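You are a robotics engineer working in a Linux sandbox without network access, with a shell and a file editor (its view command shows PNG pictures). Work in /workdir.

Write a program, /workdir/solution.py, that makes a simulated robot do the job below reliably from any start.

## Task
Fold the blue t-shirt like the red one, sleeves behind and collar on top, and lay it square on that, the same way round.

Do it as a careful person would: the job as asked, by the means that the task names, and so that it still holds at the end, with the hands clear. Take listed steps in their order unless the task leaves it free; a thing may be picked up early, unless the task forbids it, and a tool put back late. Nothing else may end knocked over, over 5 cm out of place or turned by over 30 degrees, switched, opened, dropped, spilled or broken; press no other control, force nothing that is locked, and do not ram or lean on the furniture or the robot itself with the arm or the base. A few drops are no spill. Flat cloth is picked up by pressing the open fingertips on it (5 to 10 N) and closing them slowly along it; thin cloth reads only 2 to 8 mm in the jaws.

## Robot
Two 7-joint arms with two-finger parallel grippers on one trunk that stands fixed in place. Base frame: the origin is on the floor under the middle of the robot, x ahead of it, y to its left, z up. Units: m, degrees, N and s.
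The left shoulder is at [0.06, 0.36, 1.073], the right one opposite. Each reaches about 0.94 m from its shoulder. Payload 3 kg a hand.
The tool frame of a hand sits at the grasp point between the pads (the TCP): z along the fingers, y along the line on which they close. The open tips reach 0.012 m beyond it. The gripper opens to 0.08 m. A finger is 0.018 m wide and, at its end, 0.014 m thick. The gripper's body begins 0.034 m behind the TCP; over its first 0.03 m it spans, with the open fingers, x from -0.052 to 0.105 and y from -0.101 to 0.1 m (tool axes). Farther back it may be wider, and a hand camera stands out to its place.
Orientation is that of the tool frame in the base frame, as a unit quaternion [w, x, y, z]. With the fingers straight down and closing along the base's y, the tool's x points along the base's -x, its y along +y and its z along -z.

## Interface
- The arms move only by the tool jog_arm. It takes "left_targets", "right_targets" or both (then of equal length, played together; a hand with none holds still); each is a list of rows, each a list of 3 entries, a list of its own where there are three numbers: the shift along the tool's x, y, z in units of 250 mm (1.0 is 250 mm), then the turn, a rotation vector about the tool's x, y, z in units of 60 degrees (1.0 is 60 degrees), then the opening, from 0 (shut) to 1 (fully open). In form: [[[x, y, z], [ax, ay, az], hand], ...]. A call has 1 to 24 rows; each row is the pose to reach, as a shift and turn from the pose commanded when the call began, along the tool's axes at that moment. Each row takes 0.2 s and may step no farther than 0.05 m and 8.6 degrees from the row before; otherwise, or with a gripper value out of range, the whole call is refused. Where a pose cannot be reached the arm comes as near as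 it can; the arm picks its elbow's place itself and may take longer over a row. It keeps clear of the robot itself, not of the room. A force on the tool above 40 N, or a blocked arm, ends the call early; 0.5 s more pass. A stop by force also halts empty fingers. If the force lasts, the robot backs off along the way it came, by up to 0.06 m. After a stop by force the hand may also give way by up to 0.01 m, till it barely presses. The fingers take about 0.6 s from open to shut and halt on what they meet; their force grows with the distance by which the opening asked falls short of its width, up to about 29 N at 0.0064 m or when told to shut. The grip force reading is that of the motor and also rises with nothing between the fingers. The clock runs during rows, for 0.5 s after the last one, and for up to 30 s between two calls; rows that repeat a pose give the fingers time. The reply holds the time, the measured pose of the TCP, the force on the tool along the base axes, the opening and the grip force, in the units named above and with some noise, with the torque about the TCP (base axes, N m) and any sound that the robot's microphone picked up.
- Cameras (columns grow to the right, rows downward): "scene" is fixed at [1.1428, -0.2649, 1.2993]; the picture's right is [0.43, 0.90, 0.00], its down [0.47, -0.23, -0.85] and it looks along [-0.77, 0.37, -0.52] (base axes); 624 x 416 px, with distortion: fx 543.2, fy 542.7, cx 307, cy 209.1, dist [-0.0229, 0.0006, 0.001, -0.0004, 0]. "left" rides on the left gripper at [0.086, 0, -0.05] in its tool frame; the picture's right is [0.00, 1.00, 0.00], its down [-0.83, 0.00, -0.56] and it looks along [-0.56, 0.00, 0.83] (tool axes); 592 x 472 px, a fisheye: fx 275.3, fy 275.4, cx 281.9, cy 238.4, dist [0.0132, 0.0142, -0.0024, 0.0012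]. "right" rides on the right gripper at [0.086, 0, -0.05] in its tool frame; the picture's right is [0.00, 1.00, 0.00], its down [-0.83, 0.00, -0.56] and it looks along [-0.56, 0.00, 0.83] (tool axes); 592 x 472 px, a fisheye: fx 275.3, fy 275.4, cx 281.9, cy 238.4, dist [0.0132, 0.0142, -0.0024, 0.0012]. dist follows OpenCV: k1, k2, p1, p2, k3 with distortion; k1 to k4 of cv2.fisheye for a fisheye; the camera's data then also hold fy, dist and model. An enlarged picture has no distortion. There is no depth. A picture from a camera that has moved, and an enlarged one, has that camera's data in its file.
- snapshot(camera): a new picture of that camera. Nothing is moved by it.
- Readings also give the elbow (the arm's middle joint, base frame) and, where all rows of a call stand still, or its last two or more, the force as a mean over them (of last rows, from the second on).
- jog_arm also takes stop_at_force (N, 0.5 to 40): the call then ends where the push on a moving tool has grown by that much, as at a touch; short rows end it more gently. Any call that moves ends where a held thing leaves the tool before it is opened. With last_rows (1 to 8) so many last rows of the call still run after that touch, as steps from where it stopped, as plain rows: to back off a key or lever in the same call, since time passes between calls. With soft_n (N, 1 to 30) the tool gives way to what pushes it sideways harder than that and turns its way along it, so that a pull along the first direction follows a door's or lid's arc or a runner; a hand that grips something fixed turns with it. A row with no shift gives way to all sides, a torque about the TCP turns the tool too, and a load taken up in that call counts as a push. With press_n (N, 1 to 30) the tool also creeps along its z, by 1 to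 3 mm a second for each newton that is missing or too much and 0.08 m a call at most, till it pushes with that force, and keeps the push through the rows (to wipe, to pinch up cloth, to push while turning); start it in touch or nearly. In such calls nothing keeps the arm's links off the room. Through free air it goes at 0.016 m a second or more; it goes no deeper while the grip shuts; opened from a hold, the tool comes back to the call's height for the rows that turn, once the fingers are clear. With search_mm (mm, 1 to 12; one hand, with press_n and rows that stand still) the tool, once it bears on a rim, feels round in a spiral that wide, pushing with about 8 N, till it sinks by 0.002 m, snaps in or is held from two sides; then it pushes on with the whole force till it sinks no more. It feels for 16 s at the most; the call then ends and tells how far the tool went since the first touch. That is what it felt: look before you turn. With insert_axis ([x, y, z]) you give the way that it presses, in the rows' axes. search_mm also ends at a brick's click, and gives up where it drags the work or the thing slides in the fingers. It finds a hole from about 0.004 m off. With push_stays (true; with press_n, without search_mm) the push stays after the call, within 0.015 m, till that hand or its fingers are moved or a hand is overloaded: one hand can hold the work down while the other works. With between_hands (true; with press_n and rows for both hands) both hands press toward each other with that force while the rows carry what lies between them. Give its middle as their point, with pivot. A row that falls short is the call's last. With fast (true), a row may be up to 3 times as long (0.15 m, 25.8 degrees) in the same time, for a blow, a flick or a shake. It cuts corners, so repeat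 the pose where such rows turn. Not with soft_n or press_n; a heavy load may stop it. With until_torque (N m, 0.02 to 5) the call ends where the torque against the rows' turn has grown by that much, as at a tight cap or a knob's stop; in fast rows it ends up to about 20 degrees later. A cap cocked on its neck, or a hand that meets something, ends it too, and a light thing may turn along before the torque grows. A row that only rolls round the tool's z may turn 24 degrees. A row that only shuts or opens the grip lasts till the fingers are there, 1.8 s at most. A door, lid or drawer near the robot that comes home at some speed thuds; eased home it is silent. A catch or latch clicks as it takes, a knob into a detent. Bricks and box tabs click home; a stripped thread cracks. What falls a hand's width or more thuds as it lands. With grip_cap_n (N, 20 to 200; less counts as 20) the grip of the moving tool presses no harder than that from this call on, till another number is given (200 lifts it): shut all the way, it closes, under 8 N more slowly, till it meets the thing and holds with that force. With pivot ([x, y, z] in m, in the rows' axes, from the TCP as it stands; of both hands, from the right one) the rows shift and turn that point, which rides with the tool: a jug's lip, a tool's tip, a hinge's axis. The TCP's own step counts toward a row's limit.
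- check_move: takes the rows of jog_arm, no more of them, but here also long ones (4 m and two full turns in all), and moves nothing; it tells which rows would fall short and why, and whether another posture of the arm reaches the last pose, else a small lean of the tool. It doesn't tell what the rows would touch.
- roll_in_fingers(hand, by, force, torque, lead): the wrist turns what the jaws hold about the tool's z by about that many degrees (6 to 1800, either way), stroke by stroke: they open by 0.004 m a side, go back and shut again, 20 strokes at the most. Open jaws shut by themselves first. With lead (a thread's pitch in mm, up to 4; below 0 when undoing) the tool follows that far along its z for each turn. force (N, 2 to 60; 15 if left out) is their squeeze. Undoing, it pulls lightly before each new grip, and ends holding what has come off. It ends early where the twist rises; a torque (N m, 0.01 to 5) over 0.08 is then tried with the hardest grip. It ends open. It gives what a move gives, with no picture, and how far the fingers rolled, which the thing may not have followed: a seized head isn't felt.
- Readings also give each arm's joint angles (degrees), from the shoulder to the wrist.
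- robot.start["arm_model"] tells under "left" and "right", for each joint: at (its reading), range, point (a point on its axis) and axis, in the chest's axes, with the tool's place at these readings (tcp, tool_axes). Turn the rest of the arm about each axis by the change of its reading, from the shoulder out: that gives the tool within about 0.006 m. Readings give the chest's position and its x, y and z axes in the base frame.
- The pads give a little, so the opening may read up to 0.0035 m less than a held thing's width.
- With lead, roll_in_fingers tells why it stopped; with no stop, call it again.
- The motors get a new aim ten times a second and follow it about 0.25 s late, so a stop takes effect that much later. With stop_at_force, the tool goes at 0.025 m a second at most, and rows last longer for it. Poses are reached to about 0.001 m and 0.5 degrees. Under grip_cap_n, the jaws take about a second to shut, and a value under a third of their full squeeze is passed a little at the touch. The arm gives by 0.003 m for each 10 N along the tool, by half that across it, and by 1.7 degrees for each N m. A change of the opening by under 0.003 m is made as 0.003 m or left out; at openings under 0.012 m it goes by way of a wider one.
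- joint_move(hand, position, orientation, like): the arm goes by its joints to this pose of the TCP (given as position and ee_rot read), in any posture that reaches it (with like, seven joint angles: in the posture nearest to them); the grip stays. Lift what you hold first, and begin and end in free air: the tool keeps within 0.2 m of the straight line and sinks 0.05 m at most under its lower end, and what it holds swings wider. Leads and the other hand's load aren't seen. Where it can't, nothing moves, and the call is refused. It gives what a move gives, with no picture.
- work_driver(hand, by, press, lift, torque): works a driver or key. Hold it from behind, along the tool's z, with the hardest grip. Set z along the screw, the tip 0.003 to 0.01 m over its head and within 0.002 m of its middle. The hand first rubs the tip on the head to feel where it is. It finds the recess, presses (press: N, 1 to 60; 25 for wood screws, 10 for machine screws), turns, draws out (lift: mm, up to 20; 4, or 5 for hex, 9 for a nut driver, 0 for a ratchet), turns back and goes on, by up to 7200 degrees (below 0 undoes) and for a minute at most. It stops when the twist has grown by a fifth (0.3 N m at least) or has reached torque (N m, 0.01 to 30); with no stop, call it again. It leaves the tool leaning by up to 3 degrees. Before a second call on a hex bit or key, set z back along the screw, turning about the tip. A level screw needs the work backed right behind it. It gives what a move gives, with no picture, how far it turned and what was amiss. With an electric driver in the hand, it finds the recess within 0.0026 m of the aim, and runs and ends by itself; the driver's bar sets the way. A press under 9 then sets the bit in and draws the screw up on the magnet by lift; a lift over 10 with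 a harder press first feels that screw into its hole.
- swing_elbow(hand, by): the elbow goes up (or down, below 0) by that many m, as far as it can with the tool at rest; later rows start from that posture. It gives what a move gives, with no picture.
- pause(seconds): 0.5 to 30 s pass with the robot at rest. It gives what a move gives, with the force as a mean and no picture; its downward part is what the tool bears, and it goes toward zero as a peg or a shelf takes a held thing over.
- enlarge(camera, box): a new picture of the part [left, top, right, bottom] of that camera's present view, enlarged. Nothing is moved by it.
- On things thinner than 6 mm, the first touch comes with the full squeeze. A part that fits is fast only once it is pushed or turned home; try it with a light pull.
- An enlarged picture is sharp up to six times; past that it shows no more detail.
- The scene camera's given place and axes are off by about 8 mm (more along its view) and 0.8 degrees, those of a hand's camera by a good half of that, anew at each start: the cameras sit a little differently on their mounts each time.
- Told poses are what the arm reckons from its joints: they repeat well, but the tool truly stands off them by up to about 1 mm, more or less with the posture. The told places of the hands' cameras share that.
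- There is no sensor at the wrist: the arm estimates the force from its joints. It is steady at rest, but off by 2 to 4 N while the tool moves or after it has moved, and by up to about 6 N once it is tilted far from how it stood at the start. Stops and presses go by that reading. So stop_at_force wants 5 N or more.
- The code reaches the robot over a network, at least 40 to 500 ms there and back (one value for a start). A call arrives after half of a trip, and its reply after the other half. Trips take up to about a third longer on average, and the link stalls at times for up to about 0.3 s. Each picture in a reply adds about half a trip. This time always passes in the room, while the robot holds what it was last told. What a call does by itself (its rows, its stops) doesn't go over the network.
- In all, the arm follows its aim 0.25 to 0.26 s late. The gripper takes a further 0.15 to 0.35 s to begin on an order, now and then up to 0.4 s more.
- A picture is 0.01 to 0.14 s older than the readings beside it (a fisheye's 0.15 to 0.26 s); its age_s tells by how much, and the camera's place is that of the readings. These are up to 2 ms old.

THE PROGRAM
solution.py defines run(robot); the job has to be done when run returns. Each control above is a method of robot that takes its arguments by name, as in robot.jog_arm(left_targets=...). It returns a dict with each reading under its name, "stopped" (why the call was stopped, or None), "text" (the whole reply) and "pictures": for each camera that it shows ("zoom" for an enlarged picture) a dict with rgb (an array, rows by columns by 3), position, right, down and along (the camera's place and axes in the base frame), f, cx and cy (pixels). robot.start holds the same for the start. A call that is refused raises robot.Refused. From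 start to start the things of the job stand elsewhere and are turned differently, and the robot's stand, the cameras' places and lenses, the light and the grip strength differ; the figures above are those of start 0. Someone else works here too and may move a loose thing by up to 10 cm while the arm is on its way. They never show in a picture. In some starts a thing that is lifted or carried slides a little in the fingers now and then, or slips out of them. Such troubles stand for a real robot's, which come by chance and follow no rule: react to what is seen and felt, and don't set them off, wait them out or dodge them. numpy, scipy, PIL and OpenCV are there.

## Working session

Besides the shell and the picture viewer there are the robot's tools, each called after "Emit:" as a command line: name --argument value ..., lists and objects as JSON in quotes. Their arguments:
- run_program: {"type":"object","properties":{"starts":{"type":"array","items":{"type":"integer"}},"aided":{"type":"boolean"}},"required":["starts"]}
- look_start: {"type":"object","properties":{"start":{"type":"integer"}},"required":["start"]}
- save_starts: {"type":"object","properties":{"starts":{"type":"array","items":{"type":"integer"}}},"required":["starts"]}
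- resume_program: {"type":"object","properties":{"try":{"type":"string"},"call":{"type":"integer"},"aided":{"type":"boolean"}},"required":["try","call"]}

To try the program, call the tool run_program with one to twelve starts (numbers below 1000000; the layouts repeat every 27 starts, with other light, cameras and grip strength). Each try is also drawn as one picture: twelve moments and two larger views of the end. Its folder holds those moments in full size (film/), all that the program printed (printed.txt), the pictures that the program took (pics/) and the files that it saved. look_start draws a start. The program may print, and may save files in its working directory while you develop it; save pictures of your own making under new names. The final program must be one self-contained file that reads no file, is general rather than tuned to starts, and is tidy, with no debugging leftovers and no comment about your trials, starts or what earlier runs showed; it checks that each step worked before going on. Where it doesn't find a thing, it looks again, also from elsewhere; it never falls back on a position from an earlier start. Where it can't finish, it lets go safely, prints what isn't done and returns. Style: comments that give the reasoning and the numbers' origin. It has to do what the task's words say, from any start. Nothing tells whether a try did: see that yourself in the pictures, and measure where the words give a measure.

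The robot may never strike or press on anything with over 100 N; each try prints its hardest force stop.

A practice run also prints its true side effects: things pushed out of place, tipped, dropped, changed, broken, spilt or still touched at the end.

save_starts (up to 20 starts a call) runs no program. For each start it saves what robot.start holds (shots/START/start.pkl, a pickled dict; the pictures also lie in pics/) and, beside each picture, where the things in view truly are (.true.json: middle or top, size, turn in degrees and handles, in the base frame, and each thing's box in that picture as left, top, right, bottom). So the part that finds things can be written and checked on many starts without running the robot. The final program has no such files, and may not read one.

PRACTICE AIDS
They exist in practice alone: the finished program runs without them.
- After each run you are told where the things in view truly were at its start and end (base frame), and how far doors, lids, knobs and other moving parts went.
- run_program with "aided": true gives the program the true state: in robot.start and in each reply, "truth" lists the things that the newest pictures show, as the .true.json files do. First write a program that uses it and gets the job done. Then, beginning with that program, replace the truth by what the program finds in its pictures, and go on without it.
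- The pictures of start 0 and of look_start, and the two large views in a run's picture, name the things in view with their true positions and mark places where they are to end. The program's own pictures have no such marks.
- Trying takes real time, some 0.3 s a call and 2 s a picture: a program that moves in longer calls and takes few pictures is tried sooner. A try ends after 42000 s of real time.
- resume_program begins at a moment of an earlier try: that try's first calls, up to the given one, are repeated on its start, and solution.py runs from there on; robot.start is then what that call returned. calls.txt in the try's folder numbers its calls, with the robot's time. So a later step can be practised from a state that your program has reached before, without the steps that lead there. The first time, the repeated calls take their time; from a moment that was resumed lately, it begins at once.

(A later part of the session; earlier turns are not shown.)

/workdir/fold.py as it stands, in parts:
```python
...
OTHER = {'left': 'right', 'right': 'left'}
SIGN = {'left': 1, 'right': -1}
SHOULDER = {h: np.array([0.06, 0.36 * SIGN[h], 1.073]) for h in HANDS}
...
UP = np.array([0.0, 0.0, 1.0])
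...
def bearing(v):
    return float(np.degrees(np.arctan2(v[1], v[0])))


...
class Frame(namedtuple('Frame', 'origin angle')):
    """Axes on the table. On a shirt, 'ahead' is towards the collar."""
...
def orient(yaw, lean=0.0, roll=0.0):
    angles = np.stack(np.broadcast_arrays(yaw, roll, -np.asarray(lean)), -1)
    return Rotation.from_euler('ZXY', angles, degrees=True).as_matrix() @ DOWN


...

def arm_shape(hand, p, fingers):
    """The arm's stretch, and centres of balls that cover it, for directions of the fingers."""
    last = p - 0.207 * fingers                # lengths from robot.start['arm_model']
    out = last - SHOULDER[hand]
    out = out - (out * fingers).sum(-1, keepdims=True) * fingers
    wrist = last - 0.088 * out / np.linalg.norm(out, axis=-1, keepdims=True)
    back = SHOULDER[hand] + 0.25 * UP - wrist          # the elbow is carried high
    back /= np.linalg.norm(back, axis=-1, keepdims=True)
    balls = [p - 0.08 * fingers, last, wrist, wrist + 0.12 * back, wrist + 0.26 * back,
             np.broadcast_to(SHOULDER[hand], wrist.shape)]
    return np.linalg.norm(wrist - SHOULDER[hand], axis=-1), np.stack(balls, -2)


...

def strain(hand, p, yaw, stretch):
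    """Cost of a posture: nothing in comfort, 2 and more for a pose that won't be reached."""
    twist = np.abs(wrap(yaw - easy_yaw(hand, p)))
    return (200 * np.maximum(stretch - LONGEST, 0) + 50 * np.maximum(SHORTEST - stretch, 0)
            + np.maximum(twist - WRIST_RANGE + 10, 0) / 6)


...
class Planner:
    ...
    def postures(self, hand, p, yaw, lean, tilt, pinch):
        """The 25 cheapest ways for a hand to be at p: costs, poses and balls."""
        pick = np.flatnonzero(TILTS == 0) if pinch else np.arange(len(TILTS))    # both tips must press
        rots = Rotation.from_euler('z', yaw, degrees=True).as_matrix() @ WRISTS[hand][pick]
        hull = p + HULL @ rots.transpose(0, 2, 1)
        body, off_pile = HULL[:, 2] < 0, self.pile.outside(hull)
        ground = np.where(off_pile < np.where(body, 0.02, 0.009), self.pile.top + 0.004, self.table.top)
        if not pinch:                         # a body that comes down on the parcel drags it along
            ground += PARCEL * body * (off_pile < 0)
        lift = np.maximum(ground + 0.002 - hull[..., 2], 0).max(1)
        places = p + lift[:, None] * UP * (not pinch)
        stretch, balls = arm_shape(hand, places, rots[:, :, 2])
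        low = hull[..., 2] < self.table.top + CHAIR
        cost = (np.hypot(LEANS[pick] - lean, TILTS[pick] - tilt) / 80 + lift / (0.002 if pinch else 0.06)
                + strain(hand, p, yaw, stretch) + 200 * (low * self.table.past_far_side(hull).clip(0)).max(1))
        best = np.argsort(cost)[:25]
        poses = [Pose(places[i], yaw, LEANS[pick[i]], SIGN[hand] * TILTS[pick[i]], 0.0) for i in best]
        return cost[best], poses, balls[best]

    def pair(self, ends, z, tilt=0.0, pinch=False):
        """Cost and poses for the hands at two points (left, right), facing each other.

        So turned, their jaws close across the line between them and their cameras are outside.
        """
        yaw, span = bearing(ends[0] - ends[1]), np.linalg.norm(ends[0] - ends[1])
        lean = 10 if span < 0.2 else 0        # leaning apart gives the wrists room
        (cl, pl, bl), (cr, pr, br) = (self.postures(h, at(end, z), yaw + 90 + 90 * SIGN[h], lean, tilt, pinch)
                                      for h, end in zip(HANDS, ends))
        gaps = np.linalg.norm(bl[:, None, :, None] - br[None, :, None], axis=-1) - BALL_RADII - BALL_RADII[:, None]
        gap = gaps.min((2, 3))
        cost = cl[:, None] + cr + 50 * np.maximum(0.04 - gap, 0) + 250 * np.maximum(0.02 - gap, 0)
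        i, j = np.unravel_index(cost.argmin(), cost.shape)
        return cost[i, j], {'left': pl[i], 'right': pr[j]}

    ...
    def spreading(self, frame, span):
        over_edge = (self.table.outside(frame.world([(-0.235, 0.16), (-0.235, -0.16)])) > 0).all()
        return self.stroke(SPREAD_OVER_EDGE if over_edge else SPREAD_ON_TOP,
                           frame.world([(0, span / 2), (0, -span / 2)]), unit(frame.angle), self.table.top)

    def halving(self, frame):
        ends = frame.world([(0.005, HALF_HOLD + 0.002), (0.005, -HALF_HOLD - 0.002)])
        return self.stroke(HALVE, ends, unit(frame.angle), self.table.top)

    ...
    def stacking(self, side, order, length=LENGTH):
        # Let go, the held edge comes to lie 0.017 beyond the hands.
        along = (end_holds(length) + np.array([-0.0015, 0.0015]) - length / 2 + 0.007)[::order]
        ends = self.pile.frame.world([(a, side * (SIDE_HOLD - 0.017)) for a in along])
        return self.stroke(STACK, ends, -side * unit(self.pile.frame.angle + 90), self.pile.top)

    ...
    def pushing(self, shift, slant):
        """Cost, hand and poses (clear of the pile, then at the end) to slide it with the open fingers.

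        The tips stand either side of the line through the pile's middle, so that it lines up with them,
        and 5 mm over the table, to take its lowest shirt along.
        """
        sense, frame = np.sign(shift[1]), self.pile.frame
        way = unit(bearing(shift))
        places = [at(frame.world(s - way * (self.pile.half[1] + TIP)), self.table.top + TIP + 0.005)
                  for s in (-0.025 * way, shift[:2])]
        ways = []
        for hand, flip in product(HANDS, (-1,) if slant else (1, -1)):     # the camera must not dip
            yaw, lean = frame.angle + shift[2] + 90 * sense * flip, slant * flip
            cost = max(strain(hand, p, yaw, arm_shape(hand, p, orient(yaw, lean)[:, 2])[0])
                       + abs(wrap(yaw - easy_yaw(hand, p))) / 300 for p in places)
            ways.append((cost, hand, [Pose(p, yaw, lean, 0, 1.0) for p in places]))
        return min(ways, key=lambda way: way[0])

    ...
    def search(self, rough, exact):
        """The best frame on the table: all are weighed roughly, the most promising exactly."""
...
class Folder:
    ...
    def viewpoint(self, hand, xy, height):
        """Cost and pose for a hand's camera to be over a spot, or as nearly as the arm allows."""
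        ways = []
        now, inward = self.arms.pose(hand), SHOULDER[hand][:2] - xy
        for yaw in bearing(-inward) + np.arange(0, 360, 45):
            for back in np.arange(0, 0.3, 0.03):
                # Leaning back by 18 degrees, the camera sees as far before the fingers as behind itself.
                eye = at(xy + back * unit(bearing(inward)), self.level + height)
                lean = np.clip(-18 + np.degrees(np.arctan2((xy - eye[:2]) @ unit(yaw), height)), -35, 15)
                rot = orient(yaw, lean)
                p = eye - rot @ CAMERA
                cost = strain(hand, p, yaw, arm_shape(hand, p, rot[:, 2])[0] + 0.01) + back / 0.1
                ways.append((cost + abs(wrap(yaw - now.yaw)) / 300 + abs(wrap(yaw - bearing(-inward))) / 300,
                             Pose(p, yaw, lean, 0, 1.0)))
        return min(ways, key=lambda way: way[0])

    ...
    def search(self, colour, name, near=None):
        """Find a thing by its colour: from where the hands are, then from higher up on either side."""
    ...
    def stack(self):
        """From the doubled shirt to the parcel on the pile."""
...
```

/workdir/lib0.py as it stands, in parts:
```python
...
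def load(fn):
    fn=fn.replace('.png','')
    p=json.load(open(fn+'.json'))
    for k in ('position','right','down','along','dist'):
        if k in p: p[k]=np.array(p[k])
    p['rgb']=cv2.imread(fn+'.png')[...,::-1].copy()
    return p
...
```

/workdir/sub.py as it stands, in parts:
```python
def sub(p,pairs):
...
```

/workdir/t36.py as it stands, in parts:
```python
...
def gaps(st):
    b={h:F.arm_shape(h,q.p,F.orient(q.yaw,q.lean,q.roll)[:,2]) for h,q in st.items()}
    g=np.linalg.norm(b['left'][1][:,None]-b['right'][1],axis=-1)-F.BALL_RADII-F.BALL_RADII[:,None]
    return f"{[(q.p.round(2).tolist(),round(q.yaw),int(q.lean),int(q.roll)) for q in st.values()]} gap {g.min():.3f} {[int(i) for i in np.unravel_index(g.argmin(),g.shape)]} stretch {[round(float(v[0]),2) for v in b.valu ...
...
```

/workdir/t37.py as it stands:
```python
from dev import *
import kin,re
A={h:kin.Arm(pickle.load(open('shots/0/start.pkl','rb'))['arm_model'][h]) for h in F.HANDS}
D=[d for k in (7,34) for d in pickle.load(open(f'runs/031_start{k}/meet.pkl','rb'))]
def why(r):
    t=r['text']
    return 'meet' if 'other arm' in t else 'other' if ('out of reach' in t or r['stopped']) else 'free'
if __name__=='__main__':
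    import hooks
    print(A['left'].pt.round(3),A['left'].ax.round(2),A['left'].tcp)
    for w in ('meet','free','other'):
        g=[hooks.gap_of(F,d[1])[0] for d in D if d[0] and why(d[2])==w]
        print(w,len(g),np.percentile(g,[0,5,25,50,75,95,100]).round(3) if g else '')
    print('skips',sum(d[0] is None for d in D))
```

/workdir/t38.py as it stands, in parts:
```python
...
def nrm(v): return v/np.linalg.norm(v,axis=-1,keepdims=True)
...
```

```bash
cd /workdir && cat > t39.py <<'E'
from t38 import *
def segs(x,h):
    f=x['R'][:,2]; p=x['p']; Sh=F.SHOULDER[h]
    return dict(base=(Sh-0.33*U,Sh),up=(Sh,x['elbow']),fo=(x['elbow'],x['wrist']),wr=(x['wrist'],p-0.207*f),l7=(p-0.207*f,p-0.1*f),ha=(p-0.1*f,p))
def sd(a,b):
    t=np.linspace(0,1,41)[:,None]; A_=a[0]+t*(a[1]-a[0]); B=b[0]+t*(b[1]-b[0]); d=np.linalg.norm(A_[:,None]-B,axis=-1); i=np.unravel_index(d.argmin(),d.shape); return d.min(),i[0]/40,i[1]/40
if __name__=='__main__':
  rows=[]
  for w,touch,e in S:
    L,R=segs(e['left'],'left'),segs(e['right'],'right')
    ds=sorted((sd(L[a],R[b]),a,b) for a in L for b in R if not(a=='ha' and b=='ha'))
    rows.append((ds[0][0][0],w+'*'*touch,' | '.join(f'{a}{d[1]:.1f}-{b}{d[2]:.1f} {d[0]:.3f}' for d,a,b in ds[:1]),f"hh {sd(L['ha'],R['ha'])[0]:.3f}",' '.join(f'{a}{d[1]:.1f}-{b}{d[2]:.1f} {d[0]:.3f}' for d,a,b in [x for x in ds if 'ha' not in x[1:] and 'l7' not in x[1:]][:1])))
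  for r in sorted(rows)[::2]: print(*r[1:])
E
python3 t39.py
```

```text
meet l70.2-l70.0 0.092 hh 0.105 wr1.0-wr1.0 0.096
meet l70.3-l70.0 0.094 hh 0.106 wr1.0-wr1.0 0.099
meet l70.0-l70.3 0.095 hh 0.120 wr1.0-wr1.0 0.101
meet l70.0-l70.2 0.097 hh 0.119 wr1.0-wr1.0 0.099
free l70.1-l70.1 0.097 hh 0.127 wr1.0-wr1.0 0.097
meet l71.0-ha0.3 0.098 hh 0.095 wr1.0-wr1.0 0.144
meet l70.6-l70.9 0.099 hh 0.102 wr1.0-wr1.0 0.113
meet l71.0-ha0.6 0.100 hh 0.081 wr1.0-fo0.8 0.112
meet l70.0-l70.2 0.100 hh 0.119 wr1.0-wr1.0 0.104
meet l70.0-l70.2 0.101 hh 0.110 wr1.0-wr1.0 0.103
meet l70.2-l70.0 0.102 hh 0.104 wr1.0-wr1.0 0.105
meet l70.0-l70.2 0.103 hh 0.129 wr1.0-wr1.0 0.106
meet l70.1-l70.0 0.103 hh 0.124 wr1.0-wr1.0 0.103
free l71.0-ha0.6 0.104 hh 0.089 wr1.0-wr1.0 0.212
meet l70.0-l70.2 0.105 hh 0.123 wr1.0-wr1.0 0.108
meet ha0.5-l71.0 0.105 hh 0.094 wr0.2-wr1.0 0.167
free l71.0-ha0.3 0.105 hh 0.085 wr1.0-fo0.9 0.123
meet l70.5-l70.9 0.105 hh 0.110 wr1.0-wr1.0 0.124
meet l70.0-l70.0 0.106 hh 0.173 wr1.0-wr1.0 0.106
free ha0.7-l71.0 0.106 hh 0.093 fo0.8-wr1.0 0.170
meet l71.0-ha0.3 0.107 hh 0.105 wr1.0-wr1.0 0.161
meet* ha0.2-l71.0 0.107 hh 0.107 wr1.0-wr1.0 0.135
meet ha0.1-l70.9 0.107 hh 0.107 wr1.0-wr1.0 0.119
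meet* l71.0-ha0.3 0.108 hh 0.108 wr1.0-wr1.0 0.121
meet l70.1-l70.2 0.109 hh 0.114 wr1.0-wr1.0 0.109
free l71.0-ha0.8 0.109 hh 0.081 wr0.1-fo0.7 0.125
meet l70.0-l70.0 0.109 hh 0.167 wr1.0-wr1.0 0.109
free l71.0-ha0.8 0.109 hh 0.089 wr1.0-wr1.0 0.254
meet* l71.0-ha0.1 0.110 hh 0.108 wr1.0-wr1.0 0.127
meet ha0.5-l71.0 0.110 hh 0.108 wr0.7-wr1.0 0.168
meet* ha0.5-l71.0 0.110 hh 0.097 wr1.0-wr1.0 0.232
free ha0.7-l71.0 0.110 hh 0.090 fo0.6-wr1.0 0.152
meet ha0.3-l71.0 0.111 hh 0.104 wr1.0-wr0.9 0.172
meet l71.0-ha0.3 0.111 hh 0.110 wr1.0-wr1.0 0.145
meet ha0.5-l71.0 0.111 hh 0.110 wr0.7-wr1.0 0.173
meet* l71.0-ha0.6 0.111 hh 0.095 wr1.0-wr1.0 0.242
meet l71.0-ha0.3 0.111 hh 0.104 wr0.5-wr1.0 0.167
meet l71.0-ha0.2 0.111 hh 0.108 wr1.0-wr1.0 0.141
meet ha0.2-l71.0 0.112 hh 0.112 wr1.0-wr1.0 0.140
free l71.0-ha0.5 0.112 hh 0.097 wr0.4-wr1.0 0.223
meet l70.2-l70.6 0.113 hh 0.125 wr1.0-wr1.0 0.120
free l71.0-ha0.6 0.113 hh 0.087 fo1.0-wr1.0 0.225
meet fo0.9-l70.0 0.113 hh 0.123 fo0.9-wr1.0 0.113
meet ha0.4-l71.0 0.113 hh 0.113 wr0.8-wr1.0 0.158
meet l70.0-l70.0 0.114 hh 0.169 wr1.0-wr1.0 0.114
meet l70.9-ha0.2 0.114 hh 0.114 wr1.0-wr0.9 0.150
meet* ha0.3-l71.0 0.115 hh 0.109 wr1.0-fo0.9 0.195
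meet l70.0-l70.0 0.115 hh 0.164 wr1.0-wr1.0 0.115
meet l70.0-l70.1 0.115 hh 0.126 wr1.0-wr1.0 0.116
meet l70.0-l70.0 0.115 hh 0.185 wr1.0-wr1.0 0.115
free l71.0-ha0.4 0.116 hh 0.080 wr0.2-wr1.0 0.176
free ha0.2-l71.0 0.117 hh 0.089 wr0.8-wr1.0 0.150
free l71.0-ha0.3 0.118 hh 0.088 wr0.8-wr1.0 0.161
meet ha0.4-l71.0 0.118 hh 0.116 fo0.9-wr1.0 0.160
meet l71.0-ha0.3 0.120 hh 0.118 wr1.0-wr1.0 0.176
free l71.0-ha0.7 0.120 hh 0.101 wr1.0-wr0.1 0.255
meet l70.5-l70.6 0.120 hh 0.122 wr1.0-wr1.0 0.123
meet l70.0-l70.0 0.121 hh 0.191 wr1.0-wr1.0 0.121
meet l70.0-l70.1 0.123 hh 0.163 wr1.0-wr1.0 0.123
meet ha0.3-l71.0 0.123 hh 0.123 wr1.0-wr1.0 0.193
meet ha0.2-l71.0 0.124 hh 0.124 wr1.0-wr0.6 0.164
meet l70.3-l70.6 0.124 hh 0.133 wr1.0-wr1.0 0.132
meet l70.8-l70.7 0.126 hh 0.130 wr1.0-wr1.0 0.148
meet l70.0-l70.1 0.128 hh 0.183 wr1.0-wr1.0 0.128
meet l70.0-l70.0 0.129 hh 0.188 wr1.0-wr1.0 0.129
meet l70.0-l70.0 0.129 hh 0.134 wr1.0-wr1.0 0.129
meet l71.0-ha0.6 0.131 hh 0.119 fo0.7-wr1.0 0.137
meet l70.3-l70.0 0.132 hh 0.139 wr1.0-wr1.0 0.136
meet l70.7-l70.7 0.133 hh 0.134 wr1.0-wr1.0 0.139
free l70.8-l70.9 0.134 hh 0.135 wr0.5-wr1.0 0.166
meet l70.0-l70.2 0.136 hh 0.140 wr1.0-wr1.0 0.139
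free l70.0-fo0.7 0.138 hh 0.184 wr1.0-fo0.7 0.138
meet l70.1-l70.0 0.140 hh 0.161 wr1.0-wr1.0 0.140
meet ha0.5-l71.0 0.141 hh 0.137 wr1.0-wr0.3 0.176
free fo0.6-l70.0 0.142 hh 0.188 fo0.6-wr1.0 0.142
free l70.0-l70.5 0.143 hh 0.165 wr1.0-wr0.8 0.151
meet l70.0-l70.5 0.144 hh 0.174 wr1.0-wr1.0 0.152
free fo0.3-l70.0 0.146 hh 0.349 fo0.3-wr1.0 0.146
free l70.0-fo0.6 0.149 hh 0.318 wr1.0-fo0.6 0.149
meet fo0.9-l70.0 0.149 hh 0.209 fo0.9-wr1.0 0.149
meet l71.0-ha0.1 0.151 hh 0.151 wr1.0-wr1.0 0.186
meet ha0.4-l71.0 0.155 hh 0.142 wr1.0-fo0.9 0.176
meet l70.9-wr0.0 0.156 hh 0.178 wr1.0-wr0.0 0.182
free fo0.6-l70.0 0.157 hh 0.184 fo0.6-wr1.0 0.157
meet l70.1-wr0.9 0.160 hh 0.189 wr1.0-wr0.9 0.160
free l70.9-ha0.3 0.160 hh 0.161 wr1.0-fo0.8 0.161
meet l70.1-l70.3 0.161 hh 0.185 wr1.0-wr1.0 0.164
meet l70.2-l70.4 0.162 hh 0.175 wr1.0-wr1.0 0.166
free fo0.8-l70.0 0.163 hh 0.185 fo0.8-wr1.0 0.163
free l70.0-fo0.9 0.165 hh 0.173 wr1.0-fo0.9 0.165
meet wr0.0-l70.3 0.167 hh 0.196 wr0.0-wr1.0 0.170
free l70.0-fo0.6 0.168 hh 0.178 wr1.0-fo0.6 0.168
meet l70.0-l70.6 0.168 hh 0.197 wr1.0-wr1.0 0.178
meet l70.9-wr0.0 0.169 hh 0.185 wr1.0-fo1.0 0.196
free ha0.4-l70.8 0.173 hh 0.174 wr1.0-fo1.0 0.179
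meet l70.1-wr0.5 0.176 hh 0.189 wr1.0-wr0.5 0.176
meet l70.0-wr0.1 0.178 hh 0.196 wr1.0-wr0.1 0.178
meet l71.0-ha0.6 0.182 hh 0.182 wr1.0-fo0.7 0.184
meet l70.0-fo0.1 0.183 hh 0.376 wr1.0-fo0.1 0.183
free l70.0-fo0.9 0.184 hh 0.187 wr1.0-fo0.9 0.184
meet l70.2-wr0.0 0.187 hh 0.217 wr1.0-wr0.0 0.188
meet fo0.9-l70.0 0.195 hh 0.241 fo0.9-wr1.0 0.195
free l70.0-fo0.6 0.197 hh 0.307 wr1.0-fo0.6 0.197
meet fo0.9-ha0.9 0.207 hh 0.239 wr0.9-wr1.0 0.269
```

```bash
cd /workdir && cat > t40.py <<'E'
from t38 import *
import collections
c=collections.defaultdict(list)
for st,end,r,ck in D:
    if not st: continue
    span=np.linalg.norm(st['left'].p-st['right'].p); real=np.linalg.norm(end['left'].p-end['right'].p)
    m=re.search(r'row (\d+): the arm would meet the other',ck)
    kind='blocked' if 'arm near the other' in r['text'] else 'hand' if 'hand on' in r['text'] else 'would' if 'would meet the other' in r['text'] else why(r)
    c[kind,bool(m)].append(real-((span+0.11-0.01*(int(m[1])-1)) if m else span-0.09))
for k,v in c.items(): print(k,len(v),np.percentile(v,[0,10,50,90,100]).round(3))
# general ball fit with true kinematics
def frames(x,h,mirror):
    f=x['R'][:,2]; last=x['p']-0.207*f; u=nrm(last-x['wrist']); v=np.cross(f,u)*(F.SIGN[h] if mirror else 1); fo=x['fore']
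    return [(x['p'],x['R']),(x['p'],x['R']*[1,-1,1]),(x['p'],x['R']),(last,np.c_[u,v,f]),(last,np.c_[u,v,f]),(x['wrist'],np.c_[fo,v,np.cross(fo,v)]),(x['wrist'],np.c_[fo,v,np.cross(fo,v)]),(x['wrist'],np.c_[fo,v,np.cross(fo,v)]),(x['wrist'],np.c_[fo,v,np.cross(fo,v)]),(x['elbow'],np.eye(3)*0),(F.SHOULDER[h],np.eye(3)*0)]
meet=np.array([w=='meet' for w,_,_ in S])
for mirror in (0,1):
    O={h:np.array([[o for o,_ in frames(e[h],h,mirror)] for _,_,e in S]) for h in F.HANDS}; M={h:np.array([[m for _,m in frames(e[h],h,mirror)] for _,_,e in S]) for h in F.HANDS}
    def G(x,arg=False):
        x=x.reshape(-1,4); x=np.r_[x[:1],x]
        B={h:O[h]+np.einsum('nbij,bj->nbi',M[h],x[:,:3]) for h in F.HANDS}
        g=(np.linalg.norm(B['left'][:,:,None]-B['right'][:,None],axis=-1)-x[:,3]-x[:,3,None])
        return g.reshape(len(g),-1).argmin(1) if arg else g.min((1,2))
    best=None
    for seed in range(12):
        s=(-1)**seed
        x0=np.array([[0,0.06,-0.07,0.035],[0,0,-0.1,0.05],[0,0,0,0.05],[0,0,-0.03,0.045],[0,0,0,0.055],[-0.02,0.07*s,0,0.05],[-0.12,0.05*s,0,0.05],[-0.25,0,0,0.06],[0,0,0,0.07],[0,0,0,0.1]]).ravel()
        r=least_squares(lambda x:np.r_[np.where(meet,G(x),np.minimum(G(x),0)),0.15*(x-x0)],x0+np.random.default_rng(seed).normal(0,0.008,len(x0)),loss='soft_l1',f_scale=0.004,max_nfev=60)
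        if best is None or r.cost<best.cost: best=r
    g=G(best.x); print('mirror',mirror,best.cost,'meet',np.percentile(g[meet],[0,5,25,50,75,90,95,100]).round(3),'free',np.percentile(g[~meet],[0,5,25,50]).round(3)); print(best.x.reshape(-1,4).round(3)); print(collections.Counter(tuple(sorted(divmod(int(i),11))) for i in G(best.x,1)[meet]).most_common(14))
E
python3 t40.py
```

```text
('free', False) 48 [-0.001 -0.001  0.001  0.018  0.031]
('would', True) 14 [0.003 0.004 0.004 0.007 0.02 ]
('blocked', True) 18 [-0.081 -0.078 -0.029  0.01   0.013]
('blocked', False) 89 [0.009 0.032 0.06  0.129 0.193]
('other', True) 2 [0.013 0.014 0.019 0.024 0.025]
('hand', True) 5 [-0.103 -0.063  0.009  0.016  0.016]
('would', False) 18 [0.022 0.031 0.076 0.132 0.154]
('hand', False) 11 [0.018 0.019 0.031 0.037 0.053]
('other', False) 1 [0.017 0.017 0.017 0.017 0.017]
('free', True) 3 [-0.103 -0.086 -0.02  -0.004  0.001]
('meet', False) 1 [0.097 0.097 0.097 0.097 0.097]
mirror 0 0.00207327041813708 meet [-0.048 -0.009 -0.002  0.     0.003  0.006  0.009  0.031] free [-0.036 -0.013 -0.002  0.001]
[[ 0.008  0.078 -0.094  0.033]
 [ 0.005 -0.    -0.09   0.06 ]
 [ 0.002  0.     0.023  0.049]
 [-0.    -0.    -0.038  0.047]
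 [ 0.006 -0.086 -0.001  0.048]
 [ 0.005  0.078  0.004  0.052]
 [-0.128  0.049  0.003  0.055]
 [-0.197 -0.016 -0.     0.093]
 [ 0.003 -0.001  0.004  0.115]
 [-0.001 -0.003  0.002  0.102]]
[((2, 2), 30), ((4, 5), 19), ((4, 6), 13), ((4, 4), 12), ((1, 5), 10), ((3, 5), 10), ((1, 3), 9), ((5, 6), 9), ((0, 6), 8), ((0, 3), 8), ((3, 6), 6), ((6, 6), 4), ((3, 4), 4), ((4, 8), 3)]
mirror 1 0.0009925977538767484 meet [-0.011 -0.004 -0.002 -0.     0.002  0.005  0.009  0.032] free [-0.009 -0.005 -0.     0.002]
[[ 0.006  0.078 -0.093  0.031]
 [ 0.002 -0.001 -0.088  0.057]
 [ 0.005 -0.     0.025  0.046]
 [ 0.001 -0.    -0.038  0.045]
 [ 0.006 -0.002  0.002  0.056]
 [ 0.001  0.076  0.     0.058]
 [-0.137  0.072 -0.009  0.037]
 [-0.25   0.     0.     0.06 ]
 [-0.     0.    -0.     0.116]
 [ 0.     0.    -0.     0.1  ]]
[((4, 6), 39), ((2, 2), 33), ((3, 6), 15), ((6, 6), 14), ((4, 4), 9), ((1, 6), 9), ((1, 3), 8), ((0, 6), 7), ((0, 3), 7), ((4, 5), 3), ((4, 7), 3), ((3, 4), 3), ((4, 9), 1), ((0, 2), 1)]
```

```bash
cd /workdir && cat > t41.py <<'E'
from t38 import *
X=[]
for w,_,e in S:
  for h,x in e.items():
    Sh=F.SHOULDER[h]; line=nrm(x['wrist']-Sh); up=nrm(U-line[2]*line); side=np.cross(up,line)*F.SIGN[h]   # outward
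    el=x['elbow']-Sh; f=x['R'][:,2]
    X.append((np.degrees(np.arctan2(el@side,el@up)),np.degrees(np.arcsin(-f@side)),F.SIGN[h]*F.bearing(line),x['q'][6],np.linalg.norm(x['wrist']-Sh),x['q'][0]))
X=np.array(X); ok=(abs(X[:,5])<100)&(X[:,4]>0.5)
print(ok.sum(),np.percentile(X[ok,0],[5,25,50,75,95]))
for cols in ([1],[1,2],[1,2,3]):
    M=np.c_[X[ok][:,cols],np.ones(ok.sum())]; c=least_squares(lambda c:M@c-X[ok,0],np.zeros(len(cols)+1),loss='soft_l1',f_scale=5).x; print(cols,c.round(2),np.percentile(M@c-X[ok,0],[5,25,50,75,95]).round(1))
RAD=np.array([0.031,0.031,0.057,0.046,0.045,0.056,0.058,0.037,0.06,0.11])
def shape2(hand,p,R,w):
    Sh=F.SHOULDER[hand]; f=R[:,2]; last=p-0.207*f; fore=nrm(last-Sh-0.2*U); pull=U-w*f
    for _ in range(3):
        u=nrm(fore-(fore@f)*f); wrist=last-0.088*u
        d=np.linalg.norm(wrist-Sh); line=(wrist-Sh)/d; up=nrm(pull-(pull@line)*line)
        a=np.arccos(np.clip((d*d+0.393**2-0.327**2)/(2*d*0.393),-1,1))+np.radians(12)
        fore=np.cos(a)*line-np.sin(a)*up
    v=F.SIGN[hand]*np.cross(f,u)
    return d,np.array([p+R@(0,0.078,-0.093),p+R@(0,-0.078,-0.093),p-0.088*f,last+0.025*f,last-0.038*f,wrist,wrist+0.076*v,wrist-0.137*fore+0.072*v,wrist-0.25*fore,Sh])
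def gap2(pr,w):
    a,b=(shape2(h,*pr[h],w)[1] for h in F.HANDS); g=np.linalg.norm(a[:,None]-b,axis=-1)-RAD-RAD[:,None]; return g.min(),divmod(int(g.argmin()),len(RAD))
if __name__=='__main__':
  use=[s for s in S if all(abs(x['q'][0])<100 for x in s[2].values())]; meet=np.array([s[0]=='meet' for s in use])
  for w in (0,0.3,0.6,1,2):
    g=np.array([gap2({h:(x['p'],x['R']) for h,x in e.items()},w)[0] for _,_,e in use])
    print(w,'meet',np.percentile(g[meet],[0,5,25,50,75,90,95,100]).round(3),'free',np.percentile(g[~meet],[0,5,25,50]).round(3))
  def g2(s): return [(round(float(g),3),i) for w in (0,0.5) for g,i in [gap2({h:(q.p,F.orient(q.yaw,q.lean,q.roll)) for h,q in s.items()},w)]]
  for k in (574,601,545):
    st=pickle.load(open(f'runs/030_start{k}/state.pkl','rb')); P=st['planner']
    print(k,[g2(s) for s in P.halving(st['places'][1])[1]])
  st=pickle.load(open(f'runs/030_start518/state.pkl','rb')); P=st['planner']; print(518,[g2(s) for s in P.spreading(st['places'][0],0.453)[1]])
  st=pickle.load(open(f'runs/030_start628/state.pkl','rb')); P=st['planner']
  P.pile=P.pile._replace(frame=F.Frame(np.array([0.742,0.187]),-5)); print([g2(s) for s in P.stacking(1,-1)[1]])
E
python3 t41.py
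```

```text
201 [-15.70364146   3.73522265  11.86246208  30.23225258  72.30265026]
[1] [ 0.11 12.89] [-58.7 -18.7   0.1   8.7  27.5]
[1, 2] [ 0.06  0.4  28.18] [-52.5 -18.2   0.5   9.5  24.3]
[1, 2, 3] [ 0.05  0.25 -0.11 20.23] [-50.  -12.2  -0.3  12.8  27.8]
0 meet [-0.082 -0.064 -0.039 -0.02  -0.005 -0.001  0.     0.008] free [-0.067 -0.053 -0.025 -0.01 ]
0.3 meet [-0.082 -0.062 -0.041 -0.019 -0.005 -0.001  0.     0.005] free [-0.068 -0.054 -0.031 -0.01 ]
0.6 meet [-0.082 -0.061 -0.042 -0.019 -0.005 -0.001 -0.     0.009] free [-0.067 -0.059 -0.031 -0.01 ]
1 meet [-0.082 -0.062 -0.042 -0.018 -0.005 -0.002 -0.001  0.011] free [-0.081 -0.061 -0.036 -0.01 ]
2 meet [-0.082 -0.066 -0.041 -0.018 -0.006 -0.002 -0.     0.011] free [-0.062 -0.059 -0.036 -0.013]
574 [[(-0.013, (2, 6)), (-0.013, (2, 6))], [(-0.017, (2, 6)), (-0.017, (2, 6))], [(0.061, (4, 8)), (0.074, (4, 7))], [(0.076, (4, 8)), (0.089, (4, 8))]]
601 [[(0.017, (4, 7)), (0.028, (4, 7))], [(0.029, (4, 7)), (0.039, (4, 7))], [(0.051, (4, 8)), (0.066, (4, 8))], [(0.057, (4, 8)), (0.069, (4, 8))]]
545 [[(0.038, (4, 8)), (0.063, (4, 7))], [(0.054, (4, 8)), (0.088, (4, 8))], [(0.063, (6, 9)), (0.061, (6, 9))], [(0.07, (7, 9)), (0.072, (6, 9))]]
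518 [[(0.083, (1, 9)), (0.083, (1, 9))], [(0.033, (1, 9)), (0.033, (1, 9))], [(0.039, (6, 9)), (0.039, (6, 9))], [(0.108, (6, 9)), (0.1, (6, 9))], [(0.191, (6, 9)), (0.184, (6, 9))], [(0.184, (6, 9)), (0.178, (6, 9))]]
[[(-0.006, (5, 0)), (-0.006, (6, 0))], [(0.009, (5, 0)), (0.009, (5, 0))], [(0.017, (5, 0)), (0.017, (6, 3))], [(0.037, (7, 4)), (0.043, (5, 0))], [(0.031, (7, 4)), (0.033, (6, 3))], [(0.055, (5, 0)), (0.053, (5, 0))], [(0.037, (5, 0)), (0.037, (5, 0))]]
```

```bash
cd /workdir && cp -r src src_030b && cp fold.py fold_old.py && grep -h "robot's body" runs/*/log.txt | sed 's/, /,/g; s/ F[-0-9.]* w[0-9.]*//g; s/out of reach,approached as far as the arm can//' | cut -c1-220 | head; grep -n "arm_shape\|BALL" src/*.py; python3 - <<'E'
from sub import sub
sub('src/c_arms.py',[
(("def arm_shape(","def strain("),'''def normed(v):
    return v / np.linalg.norm(v, axis=-1, keepdims=True)


def square_to(v, axis):
    return normed(v - (v * axis).sum(-1, keepdims=True) * axis)


def arm_shape(hand, p, rot):
    """The arm's stretch, and centres of balls that cover it, with the elbow carried high.

    The links' lengths are those of robot.start['arm_model'].
    """
    jaws, fingers = rot[..., 1], rot[..., 2]
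    last = p - 0.207 * fingers
    forearm = last - SHOULDER[hand] - 0.2 * UP
    for _ in range(3):                        # the wrist is offset towards the forearm, which depends on it
        out = square_to(forearm, fingers)
        wrist = last - 0.088 * out
        line, stretch = normed(wrist - SHOULDER[hand]), np.linalg.norm(wrist - SHOULDER[hand], axis=-1)
        dip = np.arccos(np.clip((stretch**2 + 0.393**2 - 0.327**2) / (2 * 0.393 * stretch), -1, 1)) + np.radians(12)
        forearm = np.cos(dip)[..., None] * line - np.sin(dip)[..., None] * square_to(UP, line)
    bulge = wrist + 0.075 * SIGN[hand] * np.cross(fingers, out)    # the wrist's drive, on the inner side
    hand_body = p - 0.09 * fingers
    return stretch, np.stack([hand_body, hand_body + 0.078 * jaws, hand_body - 0.078 * jaws,
                              last + 0.025 * fingers, last - 0.038 * fingers,
                              wrist, bulge, bulge - 0.137 * forearm, wrist - 0.25 * forearm], -2)


# Fitted to where the robot halts its arms short of each other.
BALL_RADII = np.array([0.057, 0.031, 0.031, 0.046, 0.045, 0.056, 0.058, 0.04, 0.06])
SHOULDER_RADIUS = 0.13


def crowding(gap):
    """Cost of a gap between the arms; the balls are good to about 0.01."""
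    return 30 * np.maximum(0.04 - gap, 0) + 250 * np.maximum(0.02 - gap, 0)


'''),
])
sub('src/d_plan.py',[
("arm_shape(hand, places, rots[:, :, 2])","arm_shape(hand, places, rots)\n        off_shoulder = np.linalg.norm((balls - SHOULDER[OTHER[hand]])[..., :2], axis=-1) - BALL_RADII - SHOULDER_RADIUS"),
("                + strain(hand, p, yaw, stretch) + 200 * (low","                + strain(hand, p, yaw, stretch) + crowding(off_shoulder.min(1))\n                + 200 * (low"),
("""        gap = gaps.min((2, 3))
        cost = cl[:, None] + cr + 50 * np.maximum(0.04 - gap, 0) + 250 * np.maximum(0.02 - gap, 0)
""","""        cost = cl[:, None] + cr + crowding(gaps.min((2, 3)))
"""),
("orient(yaw, lean)[:, 2])[0])","orient(yaw, lean))[0])"),
])
sub('src/e_steps.py',[("arm_shape(hand, p, rot[:, 2])","arm_shape(hand, p, rot)")])
E
ls runs/*/state.pkl | sed 's/.*start//; s/[_/].*//' | awk '{print $1%27}' | sort -n | uniq -c | tr '\n' ' '; cat lay.py | head -30
```

```text
[   81] t=118.0 path  l:[0.513,-0.048,0.979] Fz0.8 w0.0399 r:[0.322,-0.416,0.98] Fz1.4 w0.0399  right hand : row 5 (row 5: the arm would meet the robot's body; short by 0.006 m and 1.0 degrees)
[  407] t=606.9 path  l:[0.341,0.328,0.913] Fz-0.8 w0.0399 r:[0.516,-0.162,0.921] Fz0.2 w0.0399  left hand : row 1 (row 1: the arm would meet the robot's body; short by 0.041 m and 11.0 degrees)
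102 [127] t=212.7  n8F l[0.646,0.156,1.01] e[0.17,0.28,1.37,-122,-12] r[0.194,-0.104,1.012] e[-0.2,-0.21,1.19,164,74] !! stopped in row 8 (right hand): the arm was blocked (arm near the robot's body); the commanded pose 
105 [129] t=216.6 move n2F l[0.651,0.133,1.005] e[0.18,0.27,1.36,-122,-14] r[0.171,-0.086,1.009] e[-0.21,-0.2,1.14,164,82]  !! right hand : row 1 (row 1: the arm would meet the robot's body; short by 0.018 m and 1.0 degr
747 [874] t=1380.0  n9F l[0.599,0.194,0.993] e[0.2,0.32,1.37,5,12] r[0.237,0.14,0.996] e[-0.22,-0.19,1.08,164,90]  !! right hand : row 9 (row 9: the arm would meet the robot's body; short by 0.067 m and 4.0 degrees)
750 [875] t=1382.7 move n1F l[0.598,0.194,0.992] e[0.2,0.31,1.37,5,12] r[0.237,0.14,0.996] e[-0.22,-0.19,1.08,164,90]  !! right hand : row 1 (row 1: the arm would meet the robot's body; short by 0.068 m and 4.0 degrees)
src/c_arms.py:26:def arm_shape(hand, p, fingers):
src/c_arms.py:39:BALL_RADII = np.array([0.057, 0.058, 0.06, 0.08, 0.07, 0.11])
src/d_plan.py:54:        stretch, balls = arm_shape(hand, places, rots[:, :, 2])
src/d_plan.py:71:        gaps = np.linalg.norm(bl[:, None, :, None] - br[None, :, None], axis=-1) - BALL_RADII - BALL_RADII[:, None]
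src/d_plan.py:154:            cost = max(strain(hand, p, yaw, arm_shape(hand, p, orient(yaw, lean)[:, 2])[0])
src/e_steps.py:92:                cost = strain(hand, p, yaw, arm_shape(hand, p, rot[:, 2])[0] + 0.01) + back / 0.1
      1 0       4 1       4 2       3 3       4 4       8 5       4 6      26 7       7 8       4 9       2 10       1 11       4 12       2 13       3 14       8 15       3 16       4 17       4 18       8 19       4 20       3 21       6 22       2 23       3 24       3 25       1 26 import pickle, json, glob, numpy as np
for k in range(27):
    s=pickle.load(open(f'shots/{k}/start.pkl','rb'))
    T={}
    for f in glob.glob(f'shots/{k}/**/*.true.json',recursive=True):
        j=json.load(open(f)); j=j if isinstance(j,list) else j.get('things',j)
        for t in j: T[t['name']]=t
    b=T.get('blue t-shirt'); r=T.get('folded red t-shirt')
    print(k,np.round(s['left_position'],2),np.round(s['right_position'],2),'heap',b and b['centre'][:2],'S1',b and b['own_corners'][3][:2],'pile',r and r['centre'],r and r['yaw']+90, r and r['size'], np.round(s['chest position'],2))
```

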